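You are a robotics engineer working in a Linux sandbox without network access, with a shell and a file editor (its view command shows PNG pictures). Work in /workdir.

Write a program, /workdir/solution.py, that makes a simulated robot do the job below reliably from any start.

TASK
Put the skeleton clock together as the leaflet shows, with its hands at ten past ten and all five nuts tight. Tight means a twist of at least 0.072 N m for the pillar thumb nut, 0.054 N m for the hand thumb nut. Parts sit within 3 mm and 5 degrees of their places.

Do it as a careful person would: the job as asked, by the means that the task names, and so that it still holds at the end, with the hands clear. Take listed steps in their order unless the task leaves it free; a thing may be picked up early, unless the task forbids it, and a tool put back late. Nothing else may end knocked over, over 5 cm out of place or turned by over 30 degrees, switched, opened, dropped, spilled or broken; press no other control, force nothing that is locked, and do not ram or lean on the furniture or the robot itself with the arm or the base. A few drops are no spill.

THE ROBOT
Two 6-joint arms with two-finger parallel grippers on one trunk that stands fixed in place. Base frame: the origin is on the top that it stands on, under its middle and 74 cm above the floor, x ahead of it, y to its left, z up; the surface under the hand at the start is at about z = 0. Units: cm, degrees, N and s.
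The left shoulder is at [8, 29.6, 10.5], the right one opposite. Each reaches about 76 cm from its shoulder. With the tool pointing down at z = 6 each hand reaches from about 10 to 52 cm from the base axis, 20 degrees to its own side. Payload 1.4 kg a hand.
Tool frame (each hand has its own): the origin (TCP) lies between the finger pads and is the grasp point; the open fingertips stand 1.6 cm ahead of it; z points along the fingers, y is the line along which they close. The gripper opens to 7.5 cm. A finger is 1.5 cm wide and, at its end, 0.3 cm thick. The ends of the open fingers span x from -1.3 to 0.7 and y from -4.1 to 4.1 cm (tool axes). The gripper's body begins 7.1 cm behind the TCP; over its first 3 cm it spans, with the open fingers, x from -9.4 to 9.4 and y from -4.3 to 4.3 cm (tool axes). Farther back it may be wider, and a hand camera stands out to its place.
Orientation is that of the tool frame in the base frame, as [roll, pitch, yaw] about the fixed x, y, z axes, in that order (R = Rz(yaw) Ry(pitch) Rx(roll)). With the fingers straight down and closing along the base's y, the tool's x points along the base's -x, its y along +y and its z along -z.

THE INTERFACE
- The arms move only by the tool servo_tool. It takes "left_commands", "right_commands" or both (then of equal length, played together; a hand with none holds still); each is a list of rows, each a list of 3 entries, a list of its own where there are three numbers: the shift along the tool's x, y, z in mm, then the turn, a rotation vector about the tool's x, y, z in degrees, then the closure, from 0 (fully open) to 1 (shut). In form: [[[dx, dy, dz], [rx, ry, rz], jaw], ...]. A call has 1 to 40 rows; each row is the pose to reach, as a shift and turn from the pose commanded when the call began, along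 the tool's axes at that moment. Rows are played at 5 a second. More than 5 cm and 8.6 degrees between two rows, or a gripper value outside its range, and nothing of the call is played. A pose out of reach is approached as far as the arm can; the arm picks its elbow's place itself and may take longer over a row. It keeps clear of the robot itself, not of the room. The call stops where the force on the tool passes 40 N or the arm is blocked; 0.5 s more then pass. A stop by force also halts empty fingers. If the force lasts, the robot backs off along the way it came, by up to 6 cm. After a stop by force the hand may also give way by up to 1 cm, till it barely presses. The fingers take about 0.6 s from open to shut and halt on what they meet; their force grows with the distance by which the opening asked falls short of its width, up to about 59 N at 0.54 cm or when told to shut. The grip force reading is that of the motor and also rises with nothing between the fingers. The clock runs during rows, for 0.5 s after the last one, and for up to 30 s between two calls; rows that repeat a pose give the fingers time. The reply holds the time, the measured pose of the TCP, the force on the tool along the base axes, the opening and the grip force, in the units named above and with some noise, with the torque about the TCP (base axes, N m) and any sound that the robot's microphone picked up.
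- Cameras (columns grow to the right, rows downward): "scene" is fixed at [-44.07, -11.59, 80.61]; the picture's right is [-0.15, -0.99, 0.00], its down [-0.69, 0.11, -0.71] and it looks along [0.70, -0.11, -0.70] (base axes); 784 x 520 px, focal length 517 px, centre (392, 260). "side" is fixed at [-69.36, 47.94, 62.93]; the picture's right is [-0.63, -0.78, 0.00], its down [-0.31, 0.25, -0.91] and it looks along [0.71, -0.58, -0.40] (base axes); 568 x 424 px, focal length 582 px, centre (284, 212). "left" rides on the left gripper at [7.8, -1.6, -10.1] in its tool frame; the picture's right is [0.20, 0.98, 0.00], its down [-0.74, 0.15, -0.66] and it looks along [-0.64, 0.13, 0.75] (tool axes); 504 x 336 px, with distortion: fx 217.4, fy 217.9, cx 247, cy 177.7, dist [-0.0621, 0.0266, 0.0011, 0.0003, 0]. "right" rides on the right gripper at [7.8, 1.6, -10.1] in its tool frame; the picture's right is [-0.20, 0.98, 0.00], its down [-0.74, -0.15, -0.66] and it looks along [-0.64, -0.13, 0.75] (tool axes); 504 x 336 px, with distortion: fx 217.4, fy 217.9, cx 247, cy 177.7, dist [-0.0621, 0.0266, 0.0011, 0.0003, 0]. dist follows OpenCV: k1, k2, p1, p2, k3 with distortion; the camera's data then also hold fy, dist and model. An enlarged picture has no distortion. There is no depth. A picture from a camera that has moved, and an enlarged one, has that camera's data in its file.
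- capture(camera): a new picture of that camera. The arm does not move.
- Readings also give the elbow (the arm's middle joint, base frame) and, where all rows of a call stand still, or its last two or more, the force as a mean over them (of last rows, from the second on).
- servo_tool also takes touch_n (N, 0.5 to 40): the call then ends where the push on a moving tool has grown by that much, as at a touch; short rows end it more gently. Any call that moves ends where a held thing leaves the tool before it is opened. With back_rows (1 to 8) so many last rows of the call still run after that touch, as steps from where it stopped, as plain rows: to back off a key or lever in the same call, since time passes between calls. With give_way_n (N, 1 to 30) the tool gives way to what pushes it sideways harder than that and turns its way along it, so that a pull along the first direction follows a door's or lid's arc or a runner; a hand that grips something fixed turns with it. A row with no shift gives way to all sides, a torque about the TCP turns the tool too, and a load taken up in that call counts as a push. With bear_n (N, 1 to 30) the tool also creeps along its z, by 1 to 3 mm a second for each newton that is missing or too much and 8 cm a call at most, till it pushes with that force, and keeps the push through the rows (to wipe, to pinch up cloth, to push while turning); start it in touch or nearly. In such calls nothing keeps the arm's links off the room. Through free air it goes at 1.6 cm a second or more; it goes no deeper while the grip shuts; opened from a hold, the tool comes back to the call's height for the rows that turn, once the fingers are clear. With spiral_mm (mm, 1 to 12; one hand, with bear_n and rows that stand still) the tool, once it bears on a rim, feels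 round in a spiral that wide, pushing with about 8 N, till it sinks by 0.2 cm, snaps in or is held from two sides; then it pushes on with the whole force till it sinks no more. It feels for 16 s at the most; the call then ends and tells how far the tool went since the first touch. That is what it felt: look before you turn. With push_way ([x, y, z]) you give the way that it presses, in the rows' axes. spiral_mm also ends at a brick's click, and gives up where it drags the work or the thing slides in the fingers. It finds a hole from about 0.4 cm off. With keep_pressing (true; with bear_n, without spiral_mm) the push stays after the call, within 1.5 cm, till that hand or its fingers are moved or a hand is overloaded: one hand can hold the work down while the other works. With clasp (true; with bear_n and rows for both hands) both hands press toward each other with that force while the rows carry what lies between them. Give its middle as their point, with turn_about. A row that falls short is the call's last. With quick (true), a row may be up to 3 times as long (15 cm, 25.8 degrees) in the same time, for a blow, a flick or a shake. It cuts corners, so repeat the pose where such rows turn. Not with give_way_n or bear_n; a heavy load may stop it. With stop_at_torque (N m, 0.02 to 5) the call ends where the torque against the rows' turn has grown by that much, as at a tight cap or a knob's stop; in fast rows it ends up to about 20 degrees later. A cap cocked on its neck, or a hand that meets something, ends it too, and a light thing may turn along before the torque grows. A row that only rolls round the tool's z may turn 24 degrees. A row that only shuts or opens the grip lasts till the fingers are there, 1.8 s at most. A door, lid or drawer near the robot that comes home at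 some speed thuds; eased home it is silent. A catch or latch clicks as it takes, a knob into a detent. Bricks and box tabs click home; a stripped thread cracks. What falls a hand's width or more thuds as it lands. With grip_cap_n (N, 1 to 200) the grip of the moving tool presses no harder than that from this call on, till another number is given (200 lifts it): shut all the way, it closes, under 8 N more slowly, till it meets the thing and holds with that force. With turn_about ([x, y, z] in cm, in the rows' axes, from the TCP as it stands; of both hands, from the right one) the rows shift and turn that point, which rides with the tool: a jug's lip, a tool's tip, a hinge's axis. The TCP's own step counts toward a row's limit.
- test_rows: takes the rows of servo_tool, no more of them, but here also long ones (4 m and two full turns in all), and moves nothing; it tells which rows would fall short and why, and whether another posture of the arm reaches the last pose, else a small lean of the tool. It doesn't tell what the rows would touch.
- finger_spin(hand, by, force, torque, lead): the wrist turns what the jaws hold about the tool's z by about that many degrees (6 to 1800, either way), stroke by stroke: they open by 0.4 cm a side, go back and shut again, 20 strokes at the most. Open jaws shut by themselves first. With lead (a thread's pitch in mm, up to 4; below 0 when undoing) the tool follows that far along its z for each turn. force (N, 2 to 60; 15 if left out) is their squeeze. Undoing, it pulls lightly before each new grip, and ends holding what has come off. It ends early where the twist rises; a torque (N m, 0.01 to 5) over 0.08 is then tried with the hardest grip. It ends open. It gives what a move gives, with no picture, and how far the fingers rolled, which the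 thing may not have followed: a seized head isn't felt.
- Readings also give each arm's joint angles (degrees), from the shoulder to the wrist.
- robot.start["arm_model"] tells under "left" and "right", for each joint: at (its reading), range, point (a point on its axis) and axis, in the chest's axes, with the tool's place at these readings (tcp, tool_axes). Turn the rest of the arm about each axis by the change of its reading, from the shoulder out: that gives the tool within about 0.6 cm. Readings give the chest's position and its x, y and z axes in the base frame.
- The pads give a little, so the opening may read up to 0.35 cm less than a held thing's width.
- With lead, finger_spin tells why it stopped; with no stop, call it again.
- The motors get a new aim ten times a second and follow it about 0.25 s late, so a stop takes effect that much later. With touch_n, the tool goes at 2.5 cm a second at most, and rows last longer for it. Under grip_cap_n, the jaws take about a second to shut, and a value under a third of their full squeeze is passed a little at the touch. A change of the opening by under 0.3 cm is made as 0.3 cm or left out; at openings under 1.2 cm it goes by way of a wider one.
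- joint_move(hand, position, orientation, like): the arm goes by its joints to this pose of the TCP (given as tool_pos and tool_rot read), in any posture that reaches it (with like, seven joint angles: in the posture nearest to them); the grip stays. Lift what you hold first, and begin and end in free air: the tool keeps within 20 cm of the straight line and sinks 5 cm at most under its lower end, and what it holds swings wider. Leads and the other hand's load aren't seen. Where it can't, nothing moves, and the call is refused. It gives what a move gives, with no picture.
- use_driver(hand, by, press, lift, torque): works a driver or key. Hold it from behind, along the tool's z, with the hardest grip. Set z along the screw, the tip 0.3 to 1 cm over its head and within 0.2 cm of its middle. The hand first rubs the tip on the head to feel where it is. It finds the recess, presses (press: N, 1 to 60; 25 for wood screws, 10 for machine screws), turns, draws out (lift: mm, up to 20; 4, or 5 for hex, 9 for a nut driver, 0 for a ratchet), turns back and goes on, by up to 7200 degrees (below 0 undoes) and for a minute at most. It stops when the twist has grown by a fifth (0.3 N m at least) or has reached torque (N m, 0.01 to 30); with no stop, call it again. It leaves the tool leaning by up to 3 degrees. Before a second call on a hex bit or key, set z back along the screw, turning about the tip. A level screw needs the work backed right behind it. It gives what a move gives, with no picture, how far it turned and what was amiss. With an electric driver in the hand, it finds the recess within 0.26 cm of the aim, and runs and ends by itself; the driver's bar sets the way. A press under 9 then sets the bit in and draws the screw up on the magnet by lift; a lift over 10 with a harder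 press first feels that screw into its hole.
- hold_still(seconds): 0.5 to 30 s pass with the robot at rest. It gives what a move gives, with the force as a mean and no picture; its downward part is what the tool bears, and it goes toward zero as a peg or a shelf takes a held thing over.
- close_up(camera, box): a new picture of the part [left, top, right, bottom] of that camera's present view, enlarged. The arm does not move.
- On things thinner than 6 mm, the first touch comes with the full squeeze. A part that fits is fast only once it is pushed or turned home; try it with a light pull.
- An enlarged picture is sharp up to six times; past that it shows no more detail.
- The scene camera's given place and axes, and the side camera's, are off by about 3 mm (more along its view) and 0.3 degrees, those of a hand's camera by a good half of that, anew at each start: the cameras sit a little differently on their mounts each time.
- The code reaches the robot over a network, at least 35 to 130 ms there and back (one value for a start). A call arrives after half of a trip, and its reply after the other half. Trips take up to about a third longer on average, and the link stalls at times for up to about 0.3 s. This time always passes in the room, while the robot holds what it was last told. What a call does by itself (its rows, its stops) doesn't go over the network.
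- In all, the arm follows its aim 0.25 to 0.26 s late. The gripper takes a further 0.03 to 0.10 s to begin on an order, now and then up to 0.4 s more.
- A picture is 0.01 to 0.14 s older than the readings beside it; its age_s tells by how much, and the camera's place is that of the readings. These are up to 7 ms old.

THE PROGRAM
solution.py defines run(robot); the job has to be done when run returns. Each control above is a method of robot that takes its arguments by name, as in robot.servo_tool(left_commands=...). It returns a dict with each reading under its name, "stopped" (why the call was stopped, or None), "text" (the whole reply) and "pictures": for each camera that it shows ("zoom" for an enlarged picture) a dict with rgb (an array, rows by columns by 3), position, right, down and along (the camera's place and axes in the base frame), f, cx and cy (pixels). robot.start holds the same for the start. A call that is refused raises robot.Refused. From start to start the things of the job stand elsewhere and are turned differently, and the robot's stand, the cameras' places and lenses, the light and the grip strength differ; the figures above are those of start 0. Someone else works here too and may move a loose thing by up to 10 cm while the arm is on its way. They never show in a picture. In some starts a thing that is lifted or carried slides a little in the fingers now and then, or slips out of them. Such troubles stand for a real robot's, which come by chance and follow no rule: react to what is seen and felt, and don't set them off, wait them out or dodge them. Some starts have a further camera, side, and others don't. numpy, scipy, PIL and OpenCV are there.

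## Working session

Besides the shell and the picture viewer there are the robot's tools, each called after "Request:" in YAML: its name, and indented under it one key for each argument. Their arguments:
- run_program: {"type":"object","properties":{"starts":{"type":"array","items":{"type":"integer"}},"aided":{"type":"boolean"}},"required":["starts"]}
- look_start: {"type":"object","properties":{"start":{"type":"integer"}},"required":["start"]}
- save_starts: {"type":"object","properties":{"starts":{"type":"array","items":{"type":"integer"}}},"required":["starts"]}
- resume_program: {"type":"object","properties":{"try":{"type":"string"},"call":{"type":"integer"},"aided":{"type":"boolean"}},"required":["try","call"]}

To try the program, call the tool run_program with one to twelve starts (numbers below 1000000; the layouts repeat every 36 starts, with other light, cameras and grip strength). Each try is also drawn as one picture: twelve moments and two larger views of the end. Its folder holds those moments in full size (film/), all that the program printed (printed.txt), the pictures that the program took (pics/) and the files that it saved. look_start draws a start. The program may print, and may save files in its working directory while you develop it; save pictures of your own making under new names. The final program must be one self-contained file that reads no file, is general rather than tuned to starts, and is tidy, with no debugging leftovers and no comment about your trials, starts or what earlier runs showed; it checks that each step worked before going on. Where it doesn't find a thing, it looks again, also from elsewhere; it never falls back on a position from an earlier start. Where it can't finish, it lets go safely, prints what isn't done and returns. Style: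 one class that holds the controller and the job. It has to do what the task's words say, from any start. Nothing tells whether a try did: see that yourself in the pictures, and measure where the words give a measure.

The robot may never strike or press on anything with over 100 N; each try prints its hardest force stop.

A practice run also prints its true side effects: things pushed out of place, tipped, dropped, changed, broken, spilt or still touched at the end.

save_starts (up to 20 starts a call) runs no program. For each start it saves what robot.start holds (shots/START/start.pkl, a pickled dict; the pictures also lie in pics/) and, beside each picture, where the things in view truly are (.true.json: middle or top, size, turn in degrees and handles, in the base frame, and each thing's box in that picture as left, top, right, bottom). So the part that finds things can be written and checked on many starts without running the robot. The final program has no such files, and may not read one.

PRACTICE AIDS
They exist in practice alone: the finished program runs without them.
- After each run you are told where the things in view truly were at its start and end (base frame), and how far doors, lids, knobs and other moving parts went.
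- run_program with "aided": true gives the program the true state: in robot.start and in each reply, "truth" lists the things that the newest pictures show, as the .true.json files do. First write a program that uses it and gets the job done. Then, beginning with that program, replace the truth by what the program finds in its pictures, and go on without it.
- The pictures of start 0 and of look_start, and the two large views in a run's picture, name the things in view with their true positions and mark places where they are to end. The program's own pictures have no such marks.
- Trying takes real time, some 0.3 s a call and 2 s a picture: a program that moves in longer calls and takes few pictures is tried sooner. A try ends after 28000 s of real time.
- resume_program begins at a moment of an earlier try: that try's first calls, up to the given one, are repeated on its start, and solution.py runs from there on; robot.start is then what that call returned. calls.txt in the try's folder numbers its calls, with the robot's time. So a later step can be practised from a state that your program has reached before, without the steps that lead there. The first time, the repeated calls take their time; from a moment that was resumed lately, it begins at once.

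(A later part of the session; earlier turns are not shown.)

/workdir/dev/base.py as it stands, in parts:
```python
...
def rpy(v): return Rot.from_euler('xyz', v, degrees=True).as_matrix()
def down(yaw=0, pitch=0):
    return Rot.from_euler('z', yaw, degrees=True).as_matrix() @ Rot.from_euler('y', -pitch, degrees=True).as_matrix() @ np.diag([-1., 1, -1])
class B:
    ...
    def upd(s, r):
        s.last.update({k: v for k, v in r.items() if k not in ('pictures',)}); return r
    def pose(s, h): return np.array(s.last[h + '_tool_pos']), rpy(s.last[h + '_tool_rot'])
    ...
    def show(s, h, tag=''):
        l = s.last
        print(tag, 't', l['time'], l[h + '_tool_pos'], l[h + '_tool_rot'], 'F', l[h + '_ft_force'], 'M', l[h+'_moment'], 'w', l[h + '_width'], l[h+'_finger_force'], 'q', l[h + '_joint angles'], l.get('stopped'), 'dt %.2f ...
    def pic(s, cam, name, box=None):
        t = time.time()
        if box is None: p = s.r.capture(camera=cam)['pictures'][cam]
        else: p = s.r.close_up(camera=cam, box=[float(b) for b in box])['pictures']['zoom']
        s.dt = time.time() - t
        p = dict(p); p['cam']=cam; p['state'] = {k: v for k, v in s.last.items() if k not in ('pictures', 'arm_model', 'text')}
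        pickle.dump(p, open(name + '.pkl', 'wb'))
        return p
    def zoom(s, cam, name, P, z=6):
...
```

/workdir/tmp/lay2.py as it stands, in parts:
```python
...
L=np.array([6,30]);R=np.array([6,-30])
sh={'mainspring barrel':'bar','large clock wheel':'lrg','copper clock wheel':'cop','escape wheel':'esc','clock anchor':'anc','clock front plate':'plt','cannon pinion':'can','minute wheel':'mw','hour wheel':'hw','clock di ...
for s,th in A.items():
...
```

```bash
cd /workdir; cat > tmp/k.py <<'E'
import pickle,numpy as np
from scipy.spatial.transform import Rotation as Rot
np.set_printoptions(precision=3,suppress=True,linewidth=150)
def fk(m,q):
    T=np.eye(4); pts=[];ax=[]
    for i in range(7):
        a=np.array(m['axis'][i]);p=np.array(m['point'][i])
        pts.append(T[:3,:3]@p+T[:3,3]); ax.append(T[:3,:3]@a)
        if np.linalg.norm(a)==0: continue
        R=Rot.from_rotvec(a/np.linalg.norm(a)*np.radians(q[i]-m['at'][i])).as_matrix()
        M=np.eye(4);M[:3,:3]=R;M[:3,3]=p-R@p;T=T@M
    return T[:3,:3]@m['tcp']+T[:3,3],T[:3,:3]@np.array(m['tool_axes']).T,np.array(pts),np.array(ax)
for s in (0,1,7):
  d=pickle.load(open(f'shots/{s}/start.pkl','rb'))
  for h in ('left','right'):
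    p,R,pts,ax=fk(d['arm_model'][h],[0,0,0,90,90,90,0])
    print(s,h,p,R.T.ravel()); 
    if s==0: print(np.hstack([pts,ax]))
    c=d['pictures'][h]; Rt=Rot.from_euler('xyz',d[h+'_tool_rot'],degrees=True).as_matrix()
    print('  cam',Rt.T@(c['position']-d[h+'_tool_pos']),(np.array([c['right'],c['down'],c['along']])@Rt).ravel(),c['f'],c['fy'],c['cx'],c['cy'],c['dist'])
d=pickle.load(open(f'shots/4/start.pkl','rb'))
p,R,_,_=fk(d['arm_model']['left'],[10.9, -6.3, 0.0, 99.1, 70.9, 87.3, -9.5]);print(p+[0,0,10.5],Rot.from_matrix(R).as_euler('xyz',degrees=True))
E
python3 tmp/k.py
```

```text
0 left [28.098 29.997  8.378] [-1.  0. -0.  0.  1.  0.  0.  0. -1.]
[[ 6.    30.    -4.09   0.     0.    -1.   ]
 [ 8.    30.001  0.     0.     1.     0.   ]
 [ 8.    30.001  0.     0.     0.     0.   ]
 [ 7.996 30.    26.404  0.     1.    -0.   ]
 [32.497 29.999 32.402  0.     1.    -0.   ]
 [36.451 29.997 25.002  1.    -0.     0.   ]
 [32.502 30.002 21.472 -0.    -0.     1.   ]]
  cam [  7.639  -1.557 -10.114] [ 0.202  0.979 -0.003 -0.739  0.151 -0.657 -0.643  0.135  0.754] 217.4 217.9 247.0 177.7 [-0.062  0.027  0.001  0.     0.   ]
0 right [ 28.107 -29.997   8.369] [-1. -0. -0.  0.  1. -0. -0. -0. -1.]
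[[  6.    -30.     -4.09    0.      0.      1.   ]
 [  7.999 -29.994   0.     -0.      1.      0.   ]
 [  7.999 -29.994   0.      0.      0.      0.   ]
 [  7.997 -29.994  26.405  -0.      1.     -0.   ]
 [ 32.506 -29.993  32.406  -0.      1.     -0.   ]
 [ 36.453 -29.998  24.997  -1.     -0.      0.   ]
 [ 32.5   -30.002  21.476  -0.     -0.     -1.   ]]
  cam [  7.789   1.631 -10.108] [-0.202  0.979 -0.001 -0.739 -0.153 -0.656 -0.643 -0.132  0.754] 217.4 217.9 247.0 177.7 [-0.062  0.027  0.001  0.     0.   ]
1 left [28.099 30.     8.37 ] [-1.  0.  0. -0.  1. -0.  0. -0. -1.]
  cam [  7.638  -1.658 -10.125] [ 0.204  0.979  0.001 -0.739  0.154 -0.656 -0.643  0.133  0.754] 217.4 217.9 247.0 177.7 [-0.062  0.027  0.001  0.     0.   ]
1 right [ 28.103 -29.997   8.373] [-1. -0.  0. -0.  1. -0. -0. -0. -1.]
  cam [  7.724   1.617 -10.127] [-0.202  0.979 -0.    -0.739 -0.153 -0.656 -0.643 -0.133  0.755] 217.4 217.9 247.0 177.7 [-0.062  0.027  0.001  0.     0.   ]
7 left [28.099 30.002  8.373] [-1.  0.  0.  0.  1. -0. -0. -0. -1.]
  cam [  7.719  -1.76  -10.143] [ 0.205  0.979 -0.    -0.738  0.155 -0.657 -0.643  0.135  0.754] 217.4 217.9 247.0 177.7 [-0.062  0.027  0.001  0.     0.   ]
7 right [ 28.098 -30.003   8.376] [-1.  0. -0.  0.  1.  0.  0. -0. -1.]
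  cam [  7.75    1.552 -10.147] [-0.201  0.98  -0.    -0.739 -0.152 -0.657 -0.643 -0.132  0.754] 217.4 217.9 247.0 177.7 [-0.062  0.027  0.001  0.     0.   ]
[31.958 24.948 17.245] [179.895  16.515 159.198]
```

```bash
cd /workdir; cat >> dev/base.py <<'E'

def rx(a): c,s=np.cos(a),np.sin(a); return np.array([[1,0,0],[0,c,-s],[0,s,c]])
def ry(a): c,s=np.cos(a),np.sin(a); return np.array([[c,0,s],[0,1,0],[-s,0,c]])
def rz(a): c,s=np.cos(a),np.sin(a); return np.array([[c,-s,0],[s,c,0],[0,0,1]])
FLIP=np.diag([-1.,1,-1])
BASE={'left':np.array([6,30,10.5]),'right':np.array([6,-30,10.5])}
def fk(h,q):
    R0=rz(q[0]); R1=R0@ry(q[1]); R2=R1@ry(q[2]); R3=R2@ry(q[3]); R=R3@rx(q[4])@rz(q[5])
    p=BASE[h]+R0@[2,0,0]+R1@[0,0,26.4]+R2@[24.5,0,6]+R3@[0,0,-7.4]+R@[-4.4,0,-16.625]
    return p,R@FLIP
def ik(h,p,Rt):
    R=Rt@FLIP; W=p-R@[-4.4,0,-16.625]-BASE[h]
    q0=np.arctan2(W[1],W[0]); M=rz(-q0)@R
    q4=-np.arcsin(M[1,2]); P=np.arctan2(M[0,2],M[2,2]); q5=np.arctan2(M[1,0],M[1,1])
    x=np.hypot(W[0],W[1])-2+7.4*np.sin(P); z=W[2]+7.4*np.cos(P)
    L2=np.hypot(24.5,6); D=np.hypot(x,z); c=(D*D-26.4**2-L2**2)/(2*26.4*L2)
    if abs(c)>1: return None
    e=np.arccos(c); q1=np.arctan2(x,z)-np.arctan2(L2*np.sin(e),26.4+L2*c); q2=e-np.arctan2(24.5,6)
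    return np.array([q0,q1,q2,P-q1-q2,q4,q5])
def okq(q): return q is not None and np.degrees(q[3])<-4 and np.degrees(q[2])>-70 and abs(np.degrees(q[5]))<115 and abs(np.degrees(q[4]))<60
class J(B):
    def home(s,h,p,R):
        r=s.upd(s.r.joint_move(hand=h,position=[float(x) for x in p],orientation=Rot.from_matrix(R).as_euler('xyz',degrees=True).tolist()))
        s.qc=getattr(s,'qc',{}); s.qc[h]=ik(h,np.array(p,float),R); return r
    def q(s,h): return ik(h,*s.pose(h))
    def path(s,h,qs,jaw=None,**kw):
        if jaw is not None: s.jaw[h]=jaw
        p0,R0=fk(h,s.qc[h]); rows=[]
        for q in qs:
            p,R=fk(h,q); rows.append([(R0.T@(p-p0)*10).tolist(),Rot.from_matrix(R0.T@R).as_rotvec(degrees=True).tolist(),s.jaw[h]])
        qb=s.q(h); t=time.time(); r=s.upd(s.r.servo_tool(**{h+'_commands':rows},**kw)); s.dt=time.time()-t
        s.log.append(dict(h=h,qc0=s.qc[h],q0=qb,qs=qs,q1=s.q(h),t=r['time'],F=r[h+'_ft_force'],M=r[h+'_moment']))
        s.qc[h]=qs[-1]; return r
    def goq(s,h,q,hold=0,**kw):
        q0=s.qc[h]; n=1
        while True:
            qs=[q0+(q-q0)*k/n for k in range(n+1)]; P=[fk(h,x) for x in qs]
            if all(np.linalg.norm(a[0]-b[0])<4.5 and Rot.from_matrix(a[1].T@b[1]).magnitude()<np.radians(8.3) for a,b in zip(P,P[1:])): break
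            n+=1
        return s.path(h,qs[1:]+[q]*hold,**kw)
    def zoompts(s,cam,name,P):
        c = s.r.start['pictures'][cam]; H, W = c['rgb'].shape[:2]
        p, R = s.pose(cam); p0 = np.array(s.r.start[cam+'_tool_pos']); R0 = rpy(s.r.start[cam+'_tool_rot'])
        pos = p + R @ R0.T @ (c['position'] - p0); A = np.array([c['right'], c['down'], c['along']]) @ R0 @ R.T
        q=(np.array(P)-pos)@A.T; u=c['cx']+c['f']*q[:,0]/q[:,2]; v=c['cy']+c['f']*q[:,1]/q[:,2]
        return s.pic(cam,name,[max(0,u.min()-10),max(0,v.min()-10),min(W,u.max()+10),min(H,v.max()+10)])
E
cat > dev/e2.py <<'E'
def run(robot):
    b = J(robot); rng=np.random.default_rng(1)
    th={}
    for t in robot.start['truth']: th.setdefault(t['name'],t)
    bb=th['clock backboard']; C=np.array(bb['centre']); Rb=rz(np.radians(bb['yaw']))
    pts=np.array([C*[1,1,0]+Rb@[x,y,z] for x in(-7,7) for y in (-5,5) for z in (2,8)]+[C*[1,1,0]+[0,0,12.5]])
    for h,sg in (('left',1),('right',-1)):
        b.home(h,[33,30*sg,18],down(0,20)); b.show(h,'home')
    for h,sg in (('left',1),('right',-1)):
        d=C[:2]-BASE[h][:2]; az=np.degrees(np.arctan2(d[1],d[0]))
        n=0
        while n<16:
            yaw=az+rng.uniform(-90,90); pit=rng.uniform(-5,30)
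            R=down(yaw,pit)@rx(np.radians(rng.uniform(-15,15)))
            look=R@np.array([-0.45,0.1*sg,0.88]); cam=C*[1,1,0]+[0,0,4]-look*rng.uniform(22,28); p=cam-R@[7.8,-1.6*sg,-10.1]
            q=ik(h,p,R)
            if not okq(q) or p[2]<17.5 or np.hypot(*cam[:2])<14: continue
            if min(fk(h,b.qc[h]+(q-b.qc[h])*k/10)[0][2] for k in range(11))<16.5: continue
            b.goq(h,q,hold=1); print(h,n,'lag',np.degrees(q-b.q(h)).round(2),'dq',np.degrees(q-b.log[-1]['qc0']).round(0),b.last['stopped'])
            b.zoompts(h,f'{h}_{n:02d}',pts); n+=1
        b.goq(h,ik(h,np.array([33,30*sg,18]),down(0,20)))
    for k,(name,t) in enumerate(th.items()):
        c=np.array(t['centre']); h='left' if c[1]>5 else 'right'; sg=1 if h=='left' else -1
        if name=='clock backboard': continue
        nm=name.replace(' ','_')
        for cam in ('scene','side'): b.zoom(cam,f'{nm}_{cam}',c)
    for k,(name,t) in enumerate(th.items()):
        c=np.array(t['centre']); h='left' if c[1]>5 else 'right'; sg=1 if h=='left' else -1
        if name in ('clock backboard','pillar thumb nut'): continue
        nm=name.replace(' ','_')
        d=c[:2]-BASE[h][:2]; az=np.degrees(np.arctan2(d[1],d[0]))
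        big=t['size'][0]>10
        for j,pit in enumerate((0,25)):
            R=down(az,pit); u=np.array([*d/np.linalg.norm(d),0])
            p=c*[1,1,0]+[0,0,t['size'][2]+(9 if big else 3.5)+1.5*j]-u*(2+3*j)*(0.5 if big else 1)
            q=ik(h,p,R); qu=ik(h,p*[1,1,0]+[0,0,14],down(az,20))
            if not okq(q) or not okq(qu): print('skip',name,j); continue
            if j==0: b.goq(h,qu)
            b.goq(h,q,hold=1); print(h,name,'lag',np.degrees(q-b.q(h)).round(2),'dq',np.degrees(q-b.log[-1]['qc0']).round(0),b.last['stopped'])
            b.zoom(h,f'{nm}_h{j}',c,z=2.2 if big else 3.5)
        if okq(qu): b.goq(h,qu)
    pickle.dump(b.log,open('log.pkl','wb'))
E
cat dev/base.py dev/e2.py > solution.py; python3 -c "
exec(open('dev/base.py').read())
q=np.radians([10,20,-10,-30,15,40]); print(np.degrees(ik('left',*fk('left',q))))
print(fk('left',np.radians([-10.9,-6.3,9.1,70.9-90,-2.7,-9.5])))
import pickle; d=pickle.load(open('runs/005_start4/a.pkl','rb')); print(d['state'].keys())
"
```

```text
[ 10.  20. -10. -30.  15.  40.]
(array([31.96098283, 24.94190036, 17.24414728]), array([[-0.89624563,  0.35465529,  0.26638955],
       [ 0.3404831 ,  0.93499553, -0.09927047],
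       [-0.28427983,  0.00173042, -0.95873979]]))
dict_keys(['stopped', 'time', 'left_tool_pos', 'left_tool_rot', 'left_ft_force', 'left_moment', 'left_width', 'left_finger_force', 'left_joint angles', 'left_elbow', 'right_tool_pos', 'right_tool_rot', 'right_ft_force', 'right_moment', 'right_width', 'right_finger_force', 'right_joint angles', 'right_elbow', 'chest position', 'chest axes', 'left_mean force', 'right_mean force', "left joints allow a turn about the tool's z of"])
```

Request:
run_program:
  starts: [4]
  aided: true

```text
start 4: the program ran to its end; ended at 133 s after 163 calls; force stops 0; side effects: none; picture: runs/006_start4/film.png
truly, at the start (base frame, cm): clock backboard middle [22.0, 1.1, 6.3], turned -85.0 degrees; mainspring barrel middle [17.6, 23.5, 1.4], turned 2.0 degrees; large clock wheel middle [17.7, 34.1, 1.8], turned 136.0 degrees; copper clock wheel middle [22.8, 15.9, 2.9], turned -172.0 degrees; escape wheel middle [37.6, 7.9, 2.2], turned 157.0 degrees; clock anchor middle [31.4, 44.6, 2.2], turned -6.0 degrees; clock front plate middle [23.8, -19.0, 1.2], turned -105.0 degrees; cannon pinion middle [45.9, 30.6, 1.4], turned -44.0 degrees; minute wheel middle [48.1, 21.0, 0.7], turned -175.0 degrees; hour wheel middle [51.8, 36.9, 1.1], turned -134.0 degrees; clock dial middle [22.1, -37.6, 1.3], turned -99.0 degrees; hour hand middle [51.5, -23.2, 0.4], turned 25.0 degrees; minute hand middle [34.7, -39.8, 0.4], turned 111.0 degrees; pillar thumb nut middle [38.2, 1.0, 0.5], turned 172.0 degrees; pillar thumb nut middle [47.0, -1.6, 0.5], turned -151.0 degrees; pillar thumb nut middle [36.2, -29.4, 0.5], turned -34.0 degrees
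truly, at the end (base frame, cm): clock backboard middle [22.0, 1.1, 6.3], turned -85.0 degrees; mainspring barrel middle [17.5, 23.6, 1.4], turned 3.0 degrees; large clock wheel middle [17.7, 34.1, 1.8], turned 136.0 degrees; copper clock wheel middle [20.2, 16.9, 2.9], turned -174.0 degrees; escape wheel middle [37.6, 7.9, 2.2], turned 157.0 degrees; clock anchor middle [31.4, 44.6, 2.2], turned -6.0 degrees; clock front plate middle [23.8, -19.0, 1.2], turned -105.0 degrees; cannon pinion middle [45.9, 30.6, 1.4], turned -44.0 degrees; minute wheel middle [48.1, 21.0, 0.7], turned -175.0 degrees; hour wheel middle [51.8, 36.9, 1.1], turned -134.0 degrees; clock dial middle [22.1, -37.6, 1.3], turned -99.0 degrees; hour hand middle [51.5, -23.2, 0.4], turned 25.0 degrees; minute hand middle [34.7, -39.8, 0.4], turned 111.0 degrees; pillar thumb nut middle [38.2, 1.0, 0.5], turned 172.0 degrees; pillar thumb nut middle [47.0, -1.6, 0.5], turned -151.0 degrees; pillar thumb nut middle [36.2, -29.4, 0.5], turned -34.0 degrees
 -2.] None
right 15 lag [-0.25  0.74 -0.5  -0.7   0.76 -0.92] dq [-11.   1.   0.  -2.  14. -85.] None
left mainspring barrel lag [-0.06 11.76  6.29 -5.95  0.04  0.2 ] dq [  0.  19.  10. -10.  -0.  -0.] None
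left mainspring barrel lag [  0.   -25.94  14.16  -0.91   0.03   0.13] dq [  0. -38.   8.   5.  -0.  -0.] None
left large clock wheel lag [ 14.85 -15.32  15.78 -10.95  -7.62 -15.92] dq [ 0. 19. 10. -8. -0. -0.] None
left large clock wheel lag [ 30.21 -24.78  14.31  -3.71 -15.45 -26.25] dq [  0. -37.   6.   5.  -0.  -0.] None
left copper clock wheel lag [ -2.36 -17.48  14.79  -8.03   0.67   1.72] dq [ 0. 20.  1. -1.  0.  0.] None
left copper clock wheel lag [ -3.32 -21.46  13.16  -4.35   1.72   2.35] dq [  0. -33.  18. -10.  -0.   0.] None
left escape wheel lag [ -0.5  -21.42  23.67 -13.76   0.59   1.01] dq [ -0.  20. -13.  13.   0.   0.] None
left escape wheel lag [ -0.67 -20.01  16.4  -10.2    1.     0.99] dq [ -0. -30.  37. -31.   0.   0.] None
left clock anchor lag [  9.7   -9.84  12.33  -9.74 -10.22  -9.92] dq [ 0. 19. -5.  6.  0.  0.] None
left clock anchor lag [ 13.89 -12.68  12.82  -9.08 -13.98  -9.88] dq [ -0. -31.  25. -20.   0.   0.] None
right clock front plate lag [ 0.11  0.68 -1.28  0.89 -0.4  -0.39] dq [-0. 19. -7.  9.  0.  0.] None
right clock front plate lag [ 0.43 -0.61  1.09 -0.98 -0.71 -0.47] dq [ -0. -27.  15. -13.   0.   0.] None
left cannon pinion lag [  4.09 -18.98  23.29 -14.44  -6.66  -4.3 ] dq [ -0.  20. -11.  11.   0.   0.] None
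left cannon pinion lag [  4.82 -16.99  15.56 -10.63  -6.84  -3.19] dq [ -0. -30.  39. -33.   0.   0.] None
left minute wheel lag [  2.76 -14.89  25.78 -12.64  -5.02  -2.83] dq [  0.  22. -13.  11.  -0.   0.] None
left minute wheel lag [  2.86 -11.3    9.44  -5.44  -4.81  -1.27] dq [  0. -32.  45. -38.   0.  -0.] None
skip hour wheel 0
left hour wheel lag [ 4.74 -7.96 12.06 -6.93 -6.5  -2.21] dq [ 21.   3.  12. -20.  -0.  -0.] None
right clock dial lag [ 0.35  0.54 -0.89  0.35  0.3  -0.02] dq [-0. 19. -5.  7.  0. -0.] None
right clock dial lag [ 0.02 -0.3   1.05 -0.95  0.39  0.19] dq [ -0. -28.  12.  -9.   0.   0.] None
right hour hand lag [-0.12 -0.01 -0.24  0.45 -0.4  -0.28] dq [  0.  24. -18.  14.   0.   0.] None
right hour hand lag [-0.06 -1.23  1.12 -1.6  -0.5  -0.22] dq [  0. -35.  54. -44.  -0.  -0.] None
right minute hand lag [-0.08  0.55 -0.32  0.17  0.1   0.13] dq [ 0. 21. -0. -1. -0. -0.] None
right minute hand lag [-0.24 -0.68  0.61 -0.73  0.24  0.08] dq [  0. -31.  28. -22.  -0.   0.] None
```

```bash
cd /workdir; cat runs/006*/printed.txt | cut -c1-200
```

```text
home t 1.1 [32.61, 29.64, 18.54] [-179.3, 19.9, -179.7] F [-0.1, -0.5, 0.8] M [-0.04, 0.03, 0.06] w 7.51 0.1 q [0.4, -8.6, 0.0, 98.5, 70.2, 89.6, 0.6] None dt 0.00
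home t 2.3 [32.45, -29.65, 18.56] [179.2, 19.4, 179.6] F [-0.5, -0.1, 0.4] M [0.04, 0.07, 0.02] w 7.51 0.0 q [0.3, -8.4, 0.0, 98.3, 70.8, 89.4, 0.7] None dt 0.00
left 0 lag [ 0.12  0.39 -0.82  0.75  0.64  0.54] dq [-67.  14. -13.  14.   4.  10.] None
left 1 lag [ 0.41  0.65 -0.83  0.77 -0.92 -1.05] dq [  9.   2.  -3.   3. -10. -26.] None
left 2 lag [-0.15 -1.11  0.71 -0.31  0.89  0.79] dq [-9. -3.  3. -2. 10. 10.] None
left 3 lag [ 0.02 -0.71  0.77 -0.19 -1.31 -1.03] dq [ 16.   2.  -1.   1. -16. -19.] None
left 4 lag [-0.12 -0.96  0.72 -0.42  0.88 -0.82] dq [-19.  -5.   7.  -4.  21. -20.] None
left 5 lag [ 0.3  -1.21 -0.52 -0.3  -0.84  0.51] dq [ 11.   1.  -2.   1. -12.  18.] None
left 6 lag [-0.47 -0.9   0.76 -0.6   1.   -0.31] dq [-7. -2.  2. -1.  8. -4.] None
left 7 lag [-0.54  1.05 -1.13  0.56  0.91  1.19] dq [-2.  2. -2.  1.  2. 16.] None
left 8 lag [ 0.06  1.06 -1.36  0.78 -0.96 -0.51] dq [ 12.   4.  -5.   3. -13.  -4.] None
left 9 lag [-0.45  0.76 -0.92  0.39  0.5  -0.87] dq [ -1.   1.  -1.   1.   2. -52.] None
left 10 lag [-0.5  -0.83  0.78 -0.56  0.76  1.07] dq [-9. -6.  7. -6.  8. 53.] None
left 11 lag [-0.19  0.85 -1.1   0.72  0.84  1.14] dq [-7.  7. -7.  5.  8. 22.] None
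left 12 lag [ 0.31 -0.83  0.52 -0.6   0.2  -1.15] dq [  2. -10.  12.  -8.  -1. -65.] None
left 13 lag [ 0.04  1.05 -1.3   0.8  -0.85 -1.14] dq [ 13.   5.  -8.   6. -13. -20.] None
left 14 lag [ 0.45 -0.2  -0.36 -0.35 -0.68  1.1 ] dq [ 3. -1.  0. -1. -5. 62.] None
left 15 lag [-0.34 -1.14  1.1  -0.81  0.68 -0.87] dq [-10.  -4.   5.  -3.  11. -24.] None
right 0 lag [ 0.12  0.2  -0.08  0.4   0.58 -0.74] dq [ 55.  18. -16.  12.  11. -28.] None
right 1 lag [ 0.21  0.68 -0.83  0.73 -0.83  0.85] dq [ 14.   0.  -2.   3. -16.  36.] None
right 2 lag [-0.24  0.66 -0.61  0.44 -0.64  1.11] dq [-1.  1. -0.  1. -0. 73.] None
right 3 lag [-0.3  -0.55  0.85 -1.    0.68  0.53] dq [-2. -9. 10. -7.  2.  4.] None
right 4 lag [-0.47  0.91 -1.23  0.83  0.87 -0.91] dq [ -2.   5.  -7.   5.   3. -37.] None
right 5 lag [-0.26  0.75 -0.74  0.5   0.75 -1.1 ] dq [ -4.   4.  -6.   3.   6. -65.] None
right 6 lag [-0.16 -0.06  0.29  0.43  0.64  0.8 ] dq [-4. -1.  1.  1.  4. 38.] None
right 7 lag [ 0.27 -0.83  0.36  0.37 -0.75  0.92] dq [ 4. -1.  1. -0. -5. 15.] None
right 8 lag [ 0.12  0.85 -0.79  0.4  -0.91 -1.16] dq [ 11.   1.  -1.  -0. -11. -40.] None
right 9 lag [ 0.05 -0.99  0.94 -1.07 -0.66  0.88] dq [-0. -4.  5. -3. -0. 15.] None
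right 10 lag [-0.28 -0.53  0.52 -0.51  0.14  1.  ] dq [-2.  1.  1. -1.  1. 62.] None
right 11 lag [-0.36  0.84 -1.05  0.36  0.64 -0.99] dq [ -0.   3.  -5.   3.   2. -65.] None
right 12 lag [-0.3  -1.22  1.09 -0.86 -0.64  1.07] dq [-0. -9. 12. -8. -1. 66.] None
right 13 lag [-0.45  1.19 -1.38  1.02  0.78 -0.5 ] dq [-1.  6. -8.  6.  1. -3.] None
right 14 lag [-0.09  1.05 -1.13  0.5   0.4  -0.64] dq [ 0.  1. -2.  1. -0. -2.] None
right 15 lag [-0.25  0.74 -0.5  -0.7   0.76 -0.92] dq [-11.   1.   0.  -2.  14. -85.] None
left mainspring barrel lag [-0.06 11.76  6.29 -5.95  0.04  0.2 ] dq [  0.  19.  10. -10.  -0.  -0.] None
left mainspring barrel lag [  0.   -25.94  14.16  -0.91   0.03   0.13] dq [  0. -38.   8.   5.  -0.  -0.] None
left large clock wheel lag [ 14.85 -15.32  15.78 -10.95  -7.62 -15.92] dq [ 0. 19. 10. -8. -0. -0.] None
left large clock wheel lag [ 30.21 -24.78  14.31  -3.71 -15.45 -26.25] dq [  0. -37.   6.   5.  -0.  -0.] None
left copper clock wheel lag [ -2.36 -17.48  14.79  -8.03   0.67   1.72] dq [ 0. 20.  1. -1.  0.  0.] None
left copper clock wheel lag [ -3.32 -21.46  13.16  -4.35   1.72   2.35] dq [  0. -33.  18. -10.  -0.   0.] None
left escape wheel lag [ -0.5  -21.42  23.67 -13.76   0.59   1.01] dq [ -0.  20. -13.  13.   0.   0.] None
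left escape wheel lag [ -0.67 -20.01  16.4  -10.2    1.     0.99] dq [ -0. -30.  37. -31.   0.   0.] None
left clock anchor lag [  9.7   -9.84  12.33  -9.74 -10.22  -9.92] dq [ 0. 19. -5.  6.  0.  0.] None
left clock anchor lag [ 13.89 -12.68  12.82  -9.08 -13.98  -9.88] dq [ -0. -31.  25. -20.   0.   0.] None
right clock front plate lag [ 0.11  0.68 -1.28  0.89 -0.4  -0.39] dq [-0. 19. -7.  9.  0.  0.] None
right clock front plate lag [ 0.43 -0.61  1.09 -0.98 -0.71 -0.47] dq [ -0. -27.  15. -13.   0.   0.] None
left cannon pinion lag [  4.09 -18.98  23.29 -14.44  -6.66  -4.3 ] dq [ -0.  20. -11.  11.   0.   0.] None
left cannon pinion lag [  4.82 -16.99  15.56 -10.63  -6.84  -3.19] dq [ -0. -30.  39. -33.   0.   0.] None
left minute wheel lag [  2.76 -14.89  25.78 -12.64  -5.02  -2.83] dq [  0.  22. -13.  11.  -0.   0.] None
left minute wheel lag [  2.86 -11.3    9.44  -5.44  -4.81  -1.27] dq [  0. -32.  45. -38.   0.  -0.] None
skip hour wheel 0
left hour wheel lag [ 4.74 -7.96 12.06 -6.93 -6.5  -2.21] dq [ 21.   3.  12. -20.  -0.  -0.] None
right clock dial lag [ 0.35  0.54 -0.89  0.35  0.3  -0.02] dq [-0. 19. -5.  7.  0. -0.] None
right clock dial lag [ 0.02 -0.3   1.05 -0.95  0.39  0.19] dq [ -0. -28.  12.  -9.   0.   0.] None
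right hour hand lag [-0.12 -0.01 -0.24  0.45 -0.4  -0.28] dq [  0.  24. -18.  14.   0.   0.] None
right hour hand lag [-0.06 -1.23  1.12 -1.6  -0.5  -0.22] dq [  0. -35.  54. -44.  -0.  -0.] None
right minute hand lag [-0.08  0.55 -0.32  0.17  0.1   0.13] dq [ 0. 21. -0. -1. -0. -0.] None
right minute hand lag [-0.24 -0.68  0.61 -0.73  0.24  0.08] dq [  0. -31.  28. -22.  -0.   0.] None
```

```bash
cd /workdir; cat > dev/view.py <<'E'
import pickle,cv2,numpy as np,glob,sys,os
def sheet(ims,out,cols=3,w=504,labels=None):
    T=[]
    for i,im in enumerate(ims):
        h=int(w*2/3); s=min(w/im.shape[1],h/im.shape[0]); t=np.zeros((h,w,3),np.uint8)
        r=cv2.resize(im,None,fx=s,fy=s,interpolation=cv2.INTER_AREA if s<1 else cv2.INTER_CUBIC) if abs(s-1)>.02 else im
        r=r[:h,:w]; t[:r.shape[0],:r.shape[1]]=r
        if labels: cv2.putText(t,labels[i],(3,14),0,.5,(255,0,255),1)
        T.append(t)
    while len(T)%cols: T.append(np.zeros_like(T[0]))
    cv2.imwrite(out,np.vstack([np.hstack(T[i:i+cols]) for i in range(0,len(T),cols)])[:,:,::-1])
if __name__=='__main__':
    out,cols,w=sys.argv[1],int(sys.argv[2]),int(sys.argv[3]); fs=sys.argv[4:]
    sheet([pickle.load(open(f,'rb'))['rgb'] if f.endswith('pkl') else cv2.imread(f)[:,:,::-1] for f in fs],out,cols,w,[os.path.basename(f)[:-4] for f in fs])
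E
cd runs/006_start4; python3 ../../dev/view.py /workdir/tmp/a.png 3 504 left_00.pkl left_04.pkl left_09.pkl right_02.pkl right_05.pkl right_08.pkl clock_front_plate_h?.pkl clock_dial_h1.pkl hour_hand_h?.pkl minute_hand_h0.pkl
python3 - <<'E'
import pickle,sys
sys.path.insert(0,'/workdir/dev'); from view import *
ims=[];L=[]
for n in 'mainspring_barrel large_clock_wheel copper_clock_wheel escape_wheel clock_anchor cannon_pinion minute_wheel hour_wheel'.split():
  for c in ('scene','side'):
    im=pickle.load(open(f'{n}_{c}.pkl','rb'))['rgb']; H,W=im.shape[:2]; ims.append(im[H//2-110:H//2+110,W//2-165:W//2+165]); L.append(n+c)
sheet(ims,'/workdir/tmp/b.png',4,440,L)
E
```

```text
(no output)
```

View /workdir/tmp/a.png

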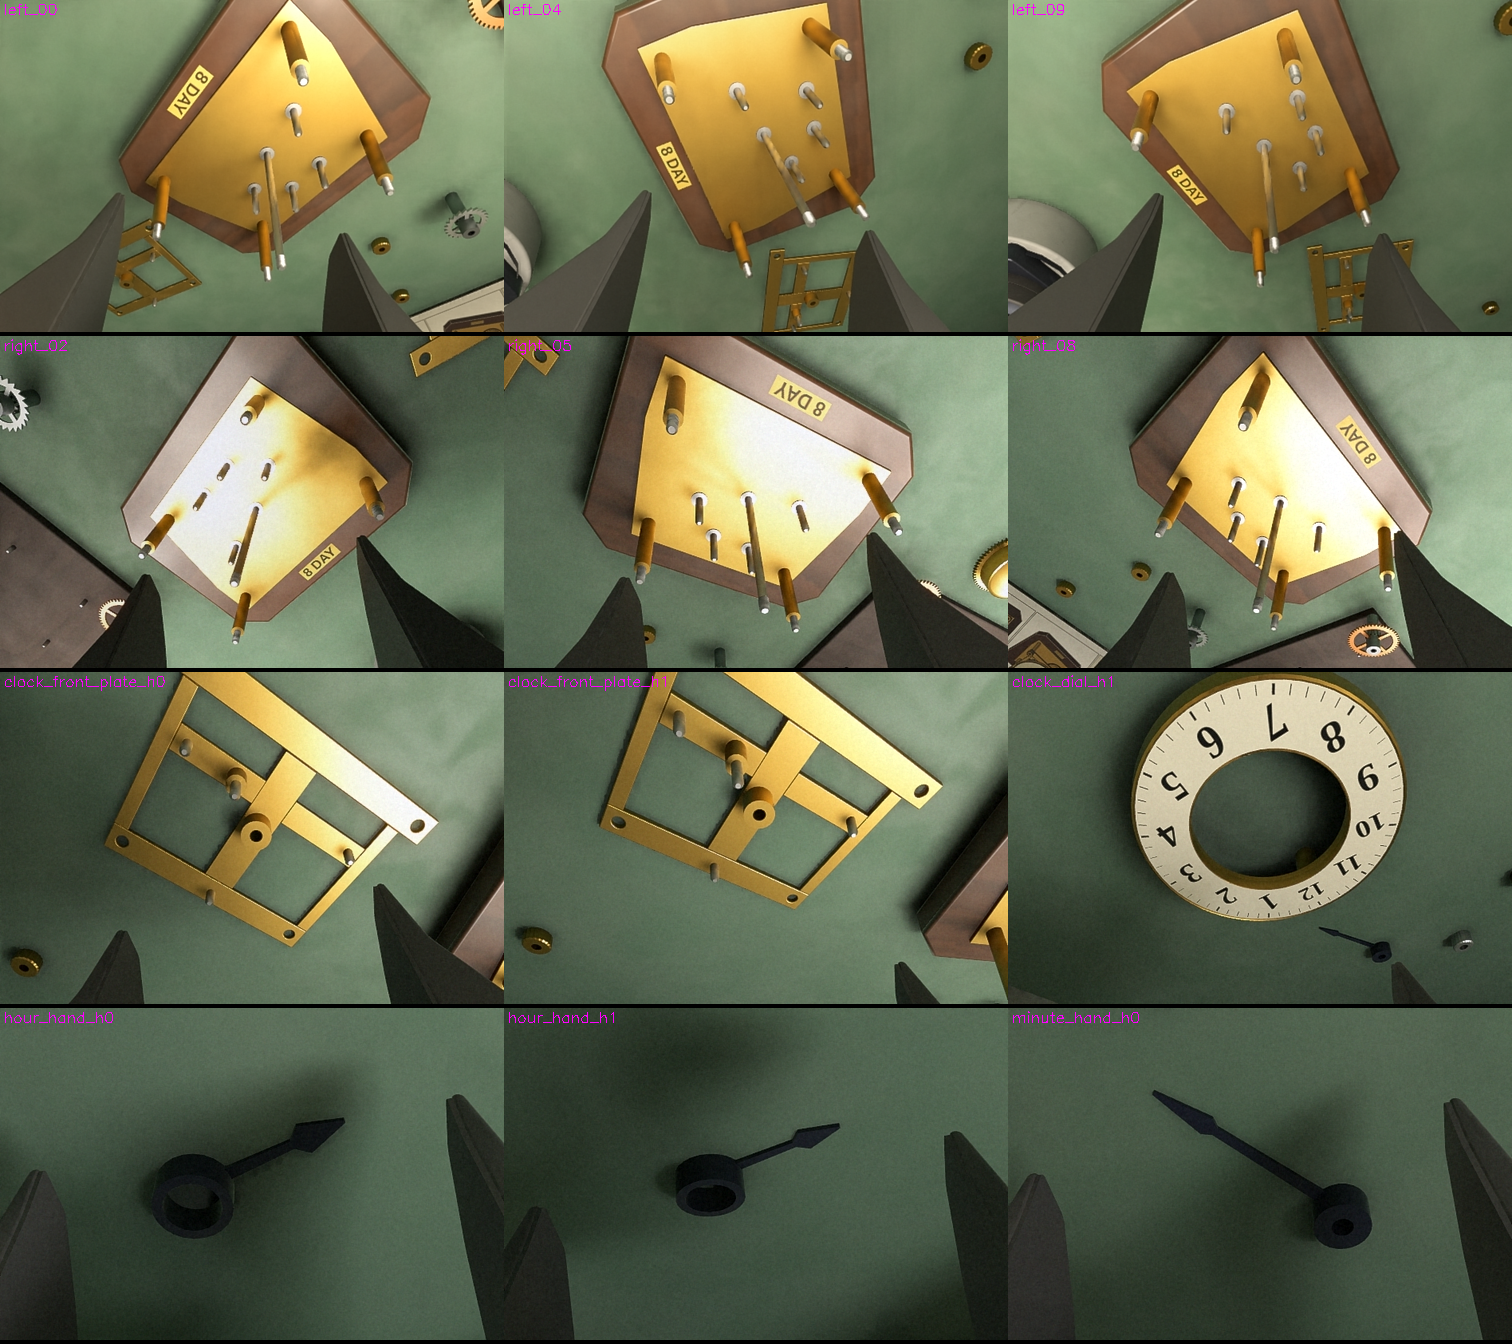

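View /workdir/tmp/b.png

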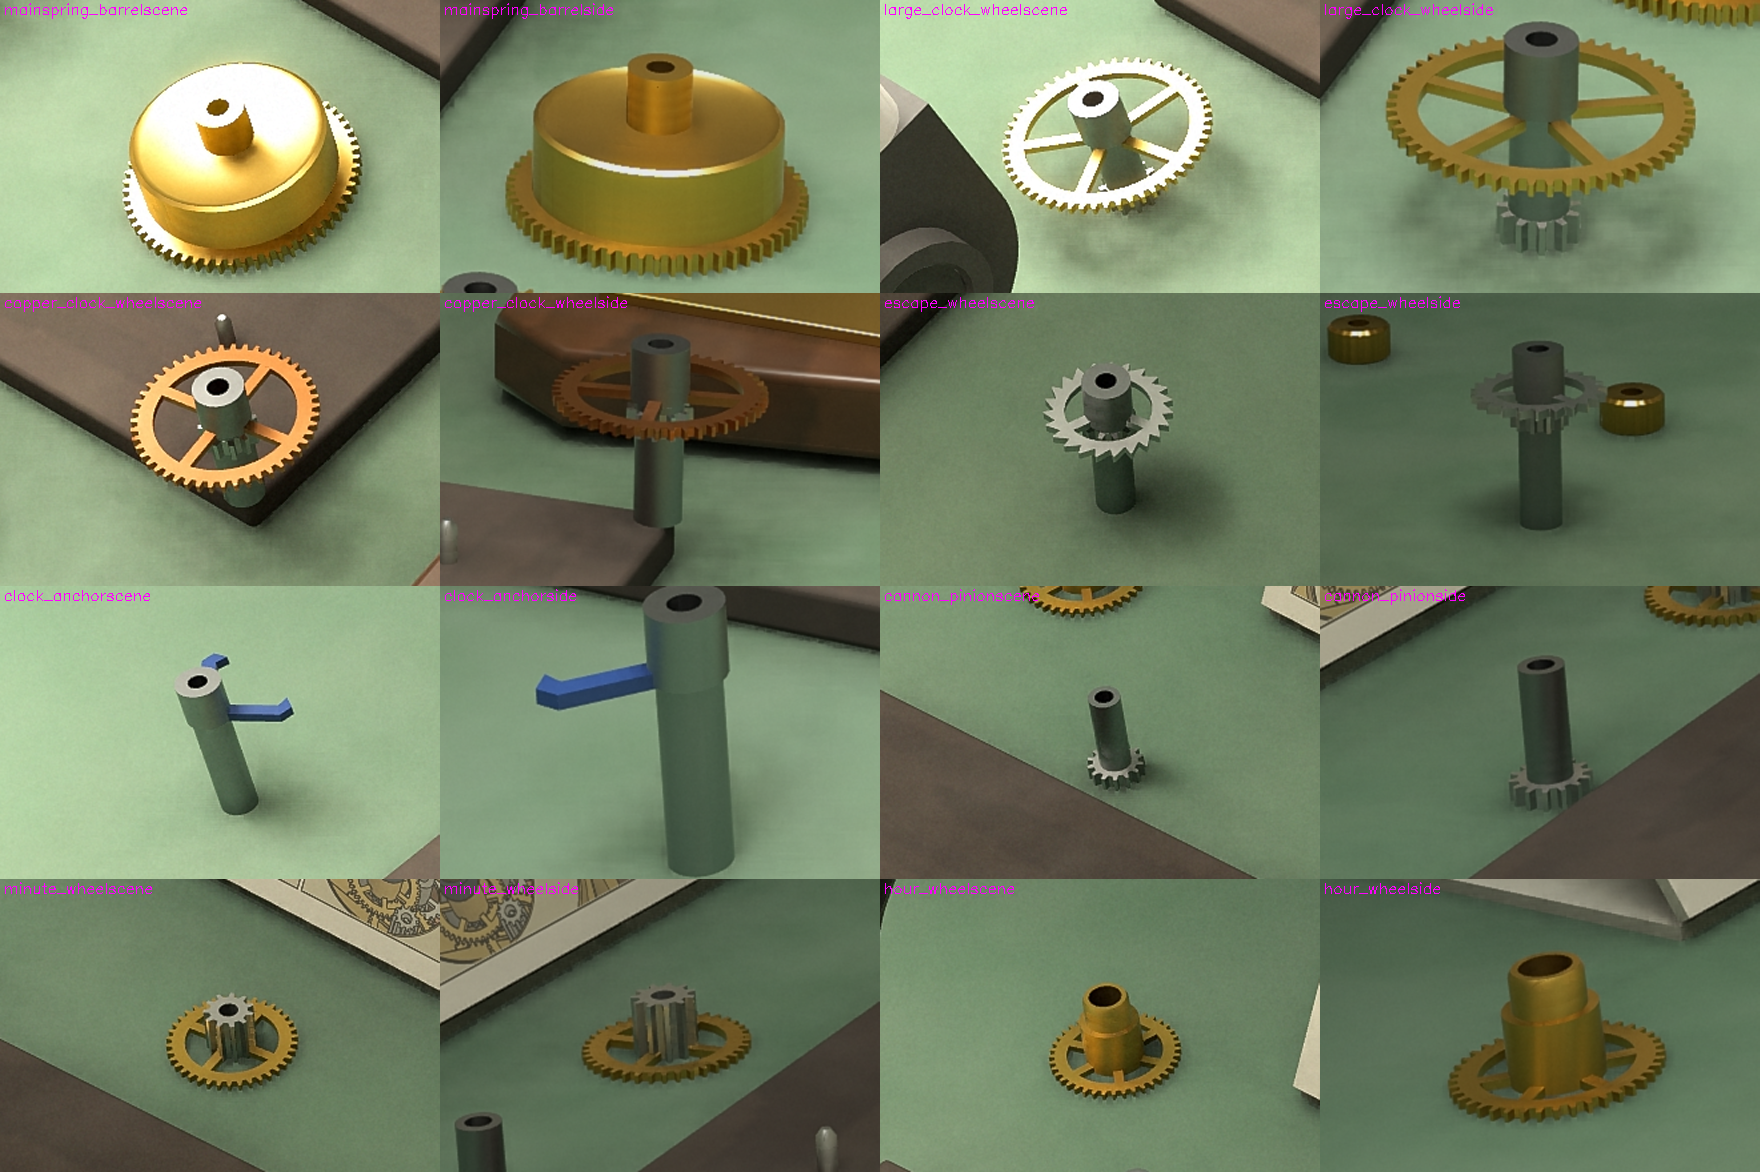

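```bash
cd /workdir; cat > tmp/m1.py <<'E'
import json,numpy as np
exec(open('dev/base.py').read())
np.set_printoptions(precision=2,suppress=True)
c=dict(position=np.array([-22.62, -43.71,  87.65]),right=[ 0.5626, -0.8267,  0.],down=[-0.6393, -0.435 , -0.6341],along=[ 0.5242,  0.3567, -0.7733],f=2564.7,cx=682.3,cy=108.3)
A=np.array([c['right'],c['down'],c['along']]); Rb=rz(np.radians(-85)); C=np.array([22,1.1,0])
def ray(u,v): return A.T@np.array([(u-c['cx'])/c['f'],(v-c['cy'])/c['f'],1])
def bp(u,v,z): d=ray(u,v); return Rb.T@(c['position']+d*(z-c['position'][2])/d[2]-C)
def hgt(base,top,z0):
    P=Rb@bp(*base,z0)+C; d=ray(*top); t=np.dot(P[:2]-c['position'][:2],d[:2])/np.dot(d[:2],d[:2]); return c['position'][2]+t*d[2]
print('thick',hgt((447,490),(443,466),0),hgt((157,349),(153,325),0))
for p in [(144,270), (153,325), (443,466), (514,447), (651,252), (635,201), (362,79), (297,90)]: print('board',bp(*p,1.8))
for p in [(181,276), (480,419), (526,358),(585,218),(225,218),(269,362),(340,396),(352,377),(281,344)]: print('plate',bp(*p,2.0))
for b,t in [((212,268),(194,181)),((351,139),(338,51)),((554,232),(548,144)),((470,395),(460,309)),((320,237),(314,198)),((396,255),(374,97)),((405,183),(402,144)),((458,206),(455,169)),((469,258),(466,219))]: print(bp(*b,2.0),hgt(b,t,2.0))
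E
python3 tmp/m1.py; python3 - <<'E'
import cv2,pickle
im=pickle.load(open('/workdir/runs/006_start4/left_04.pkl','rb'))['rgb']
cv2.imwrite('/workdir/tmp/a.png',cv2.resize(im[:290,80:400,::-1],None,fx=4,fy=4,interpolation=cv2.INTER_CUBIC))
E
```

```text
thick 1.804337371803328 1.6794528984232073
board [-8.76 -5.26  1.8 ]
board [-6.78 -7.29  1.8 ]
board [ 7.04 -7.15  1.8 ]
board [ 8.99 -5.07  1.8 ]
board [9.   5.73 1.8 ]
board [7.1 7.7 1.8]
board [-6.65  7.68  1.8 ]
board [-8.77  5.78  1.8 ]
plate [-7.13 -4.87  2.  ]
plate [ 7.23 -4.73  2.  ]
plate [ 7.31 -1.4   2.  ]
plate [5.8  5.78 2.  ]
plate [-7.3  -1.56  2.  ]
plate [-1.55 -6.57  2.  ]
plate [ 1.83 -6.52  2.  ]
plate [ 1.74 -5.55  2.  ]
plate [-1.63 -5.63  2.  ]
[-6.26 -3.92  2.  ] 7.795701228903283
[-5.08  4.53  2.  ] 7.768050366888147
[5.05 4.52 2.  ] 7.866621896844876
[ 6.29 -3.97  2.  ] 7.931472183877858
[-3.29 -0.44  2.  ] 4.6512397755302715
[-0.03  0.33  2.  ] 12.215167339152615
[-1.76  3.66  2.  ] 4.618611381258646
[0.84 3.72 2.  ] 4.507990468906058
[2.68 1.67 2.  ] 4.6665589941175085
```

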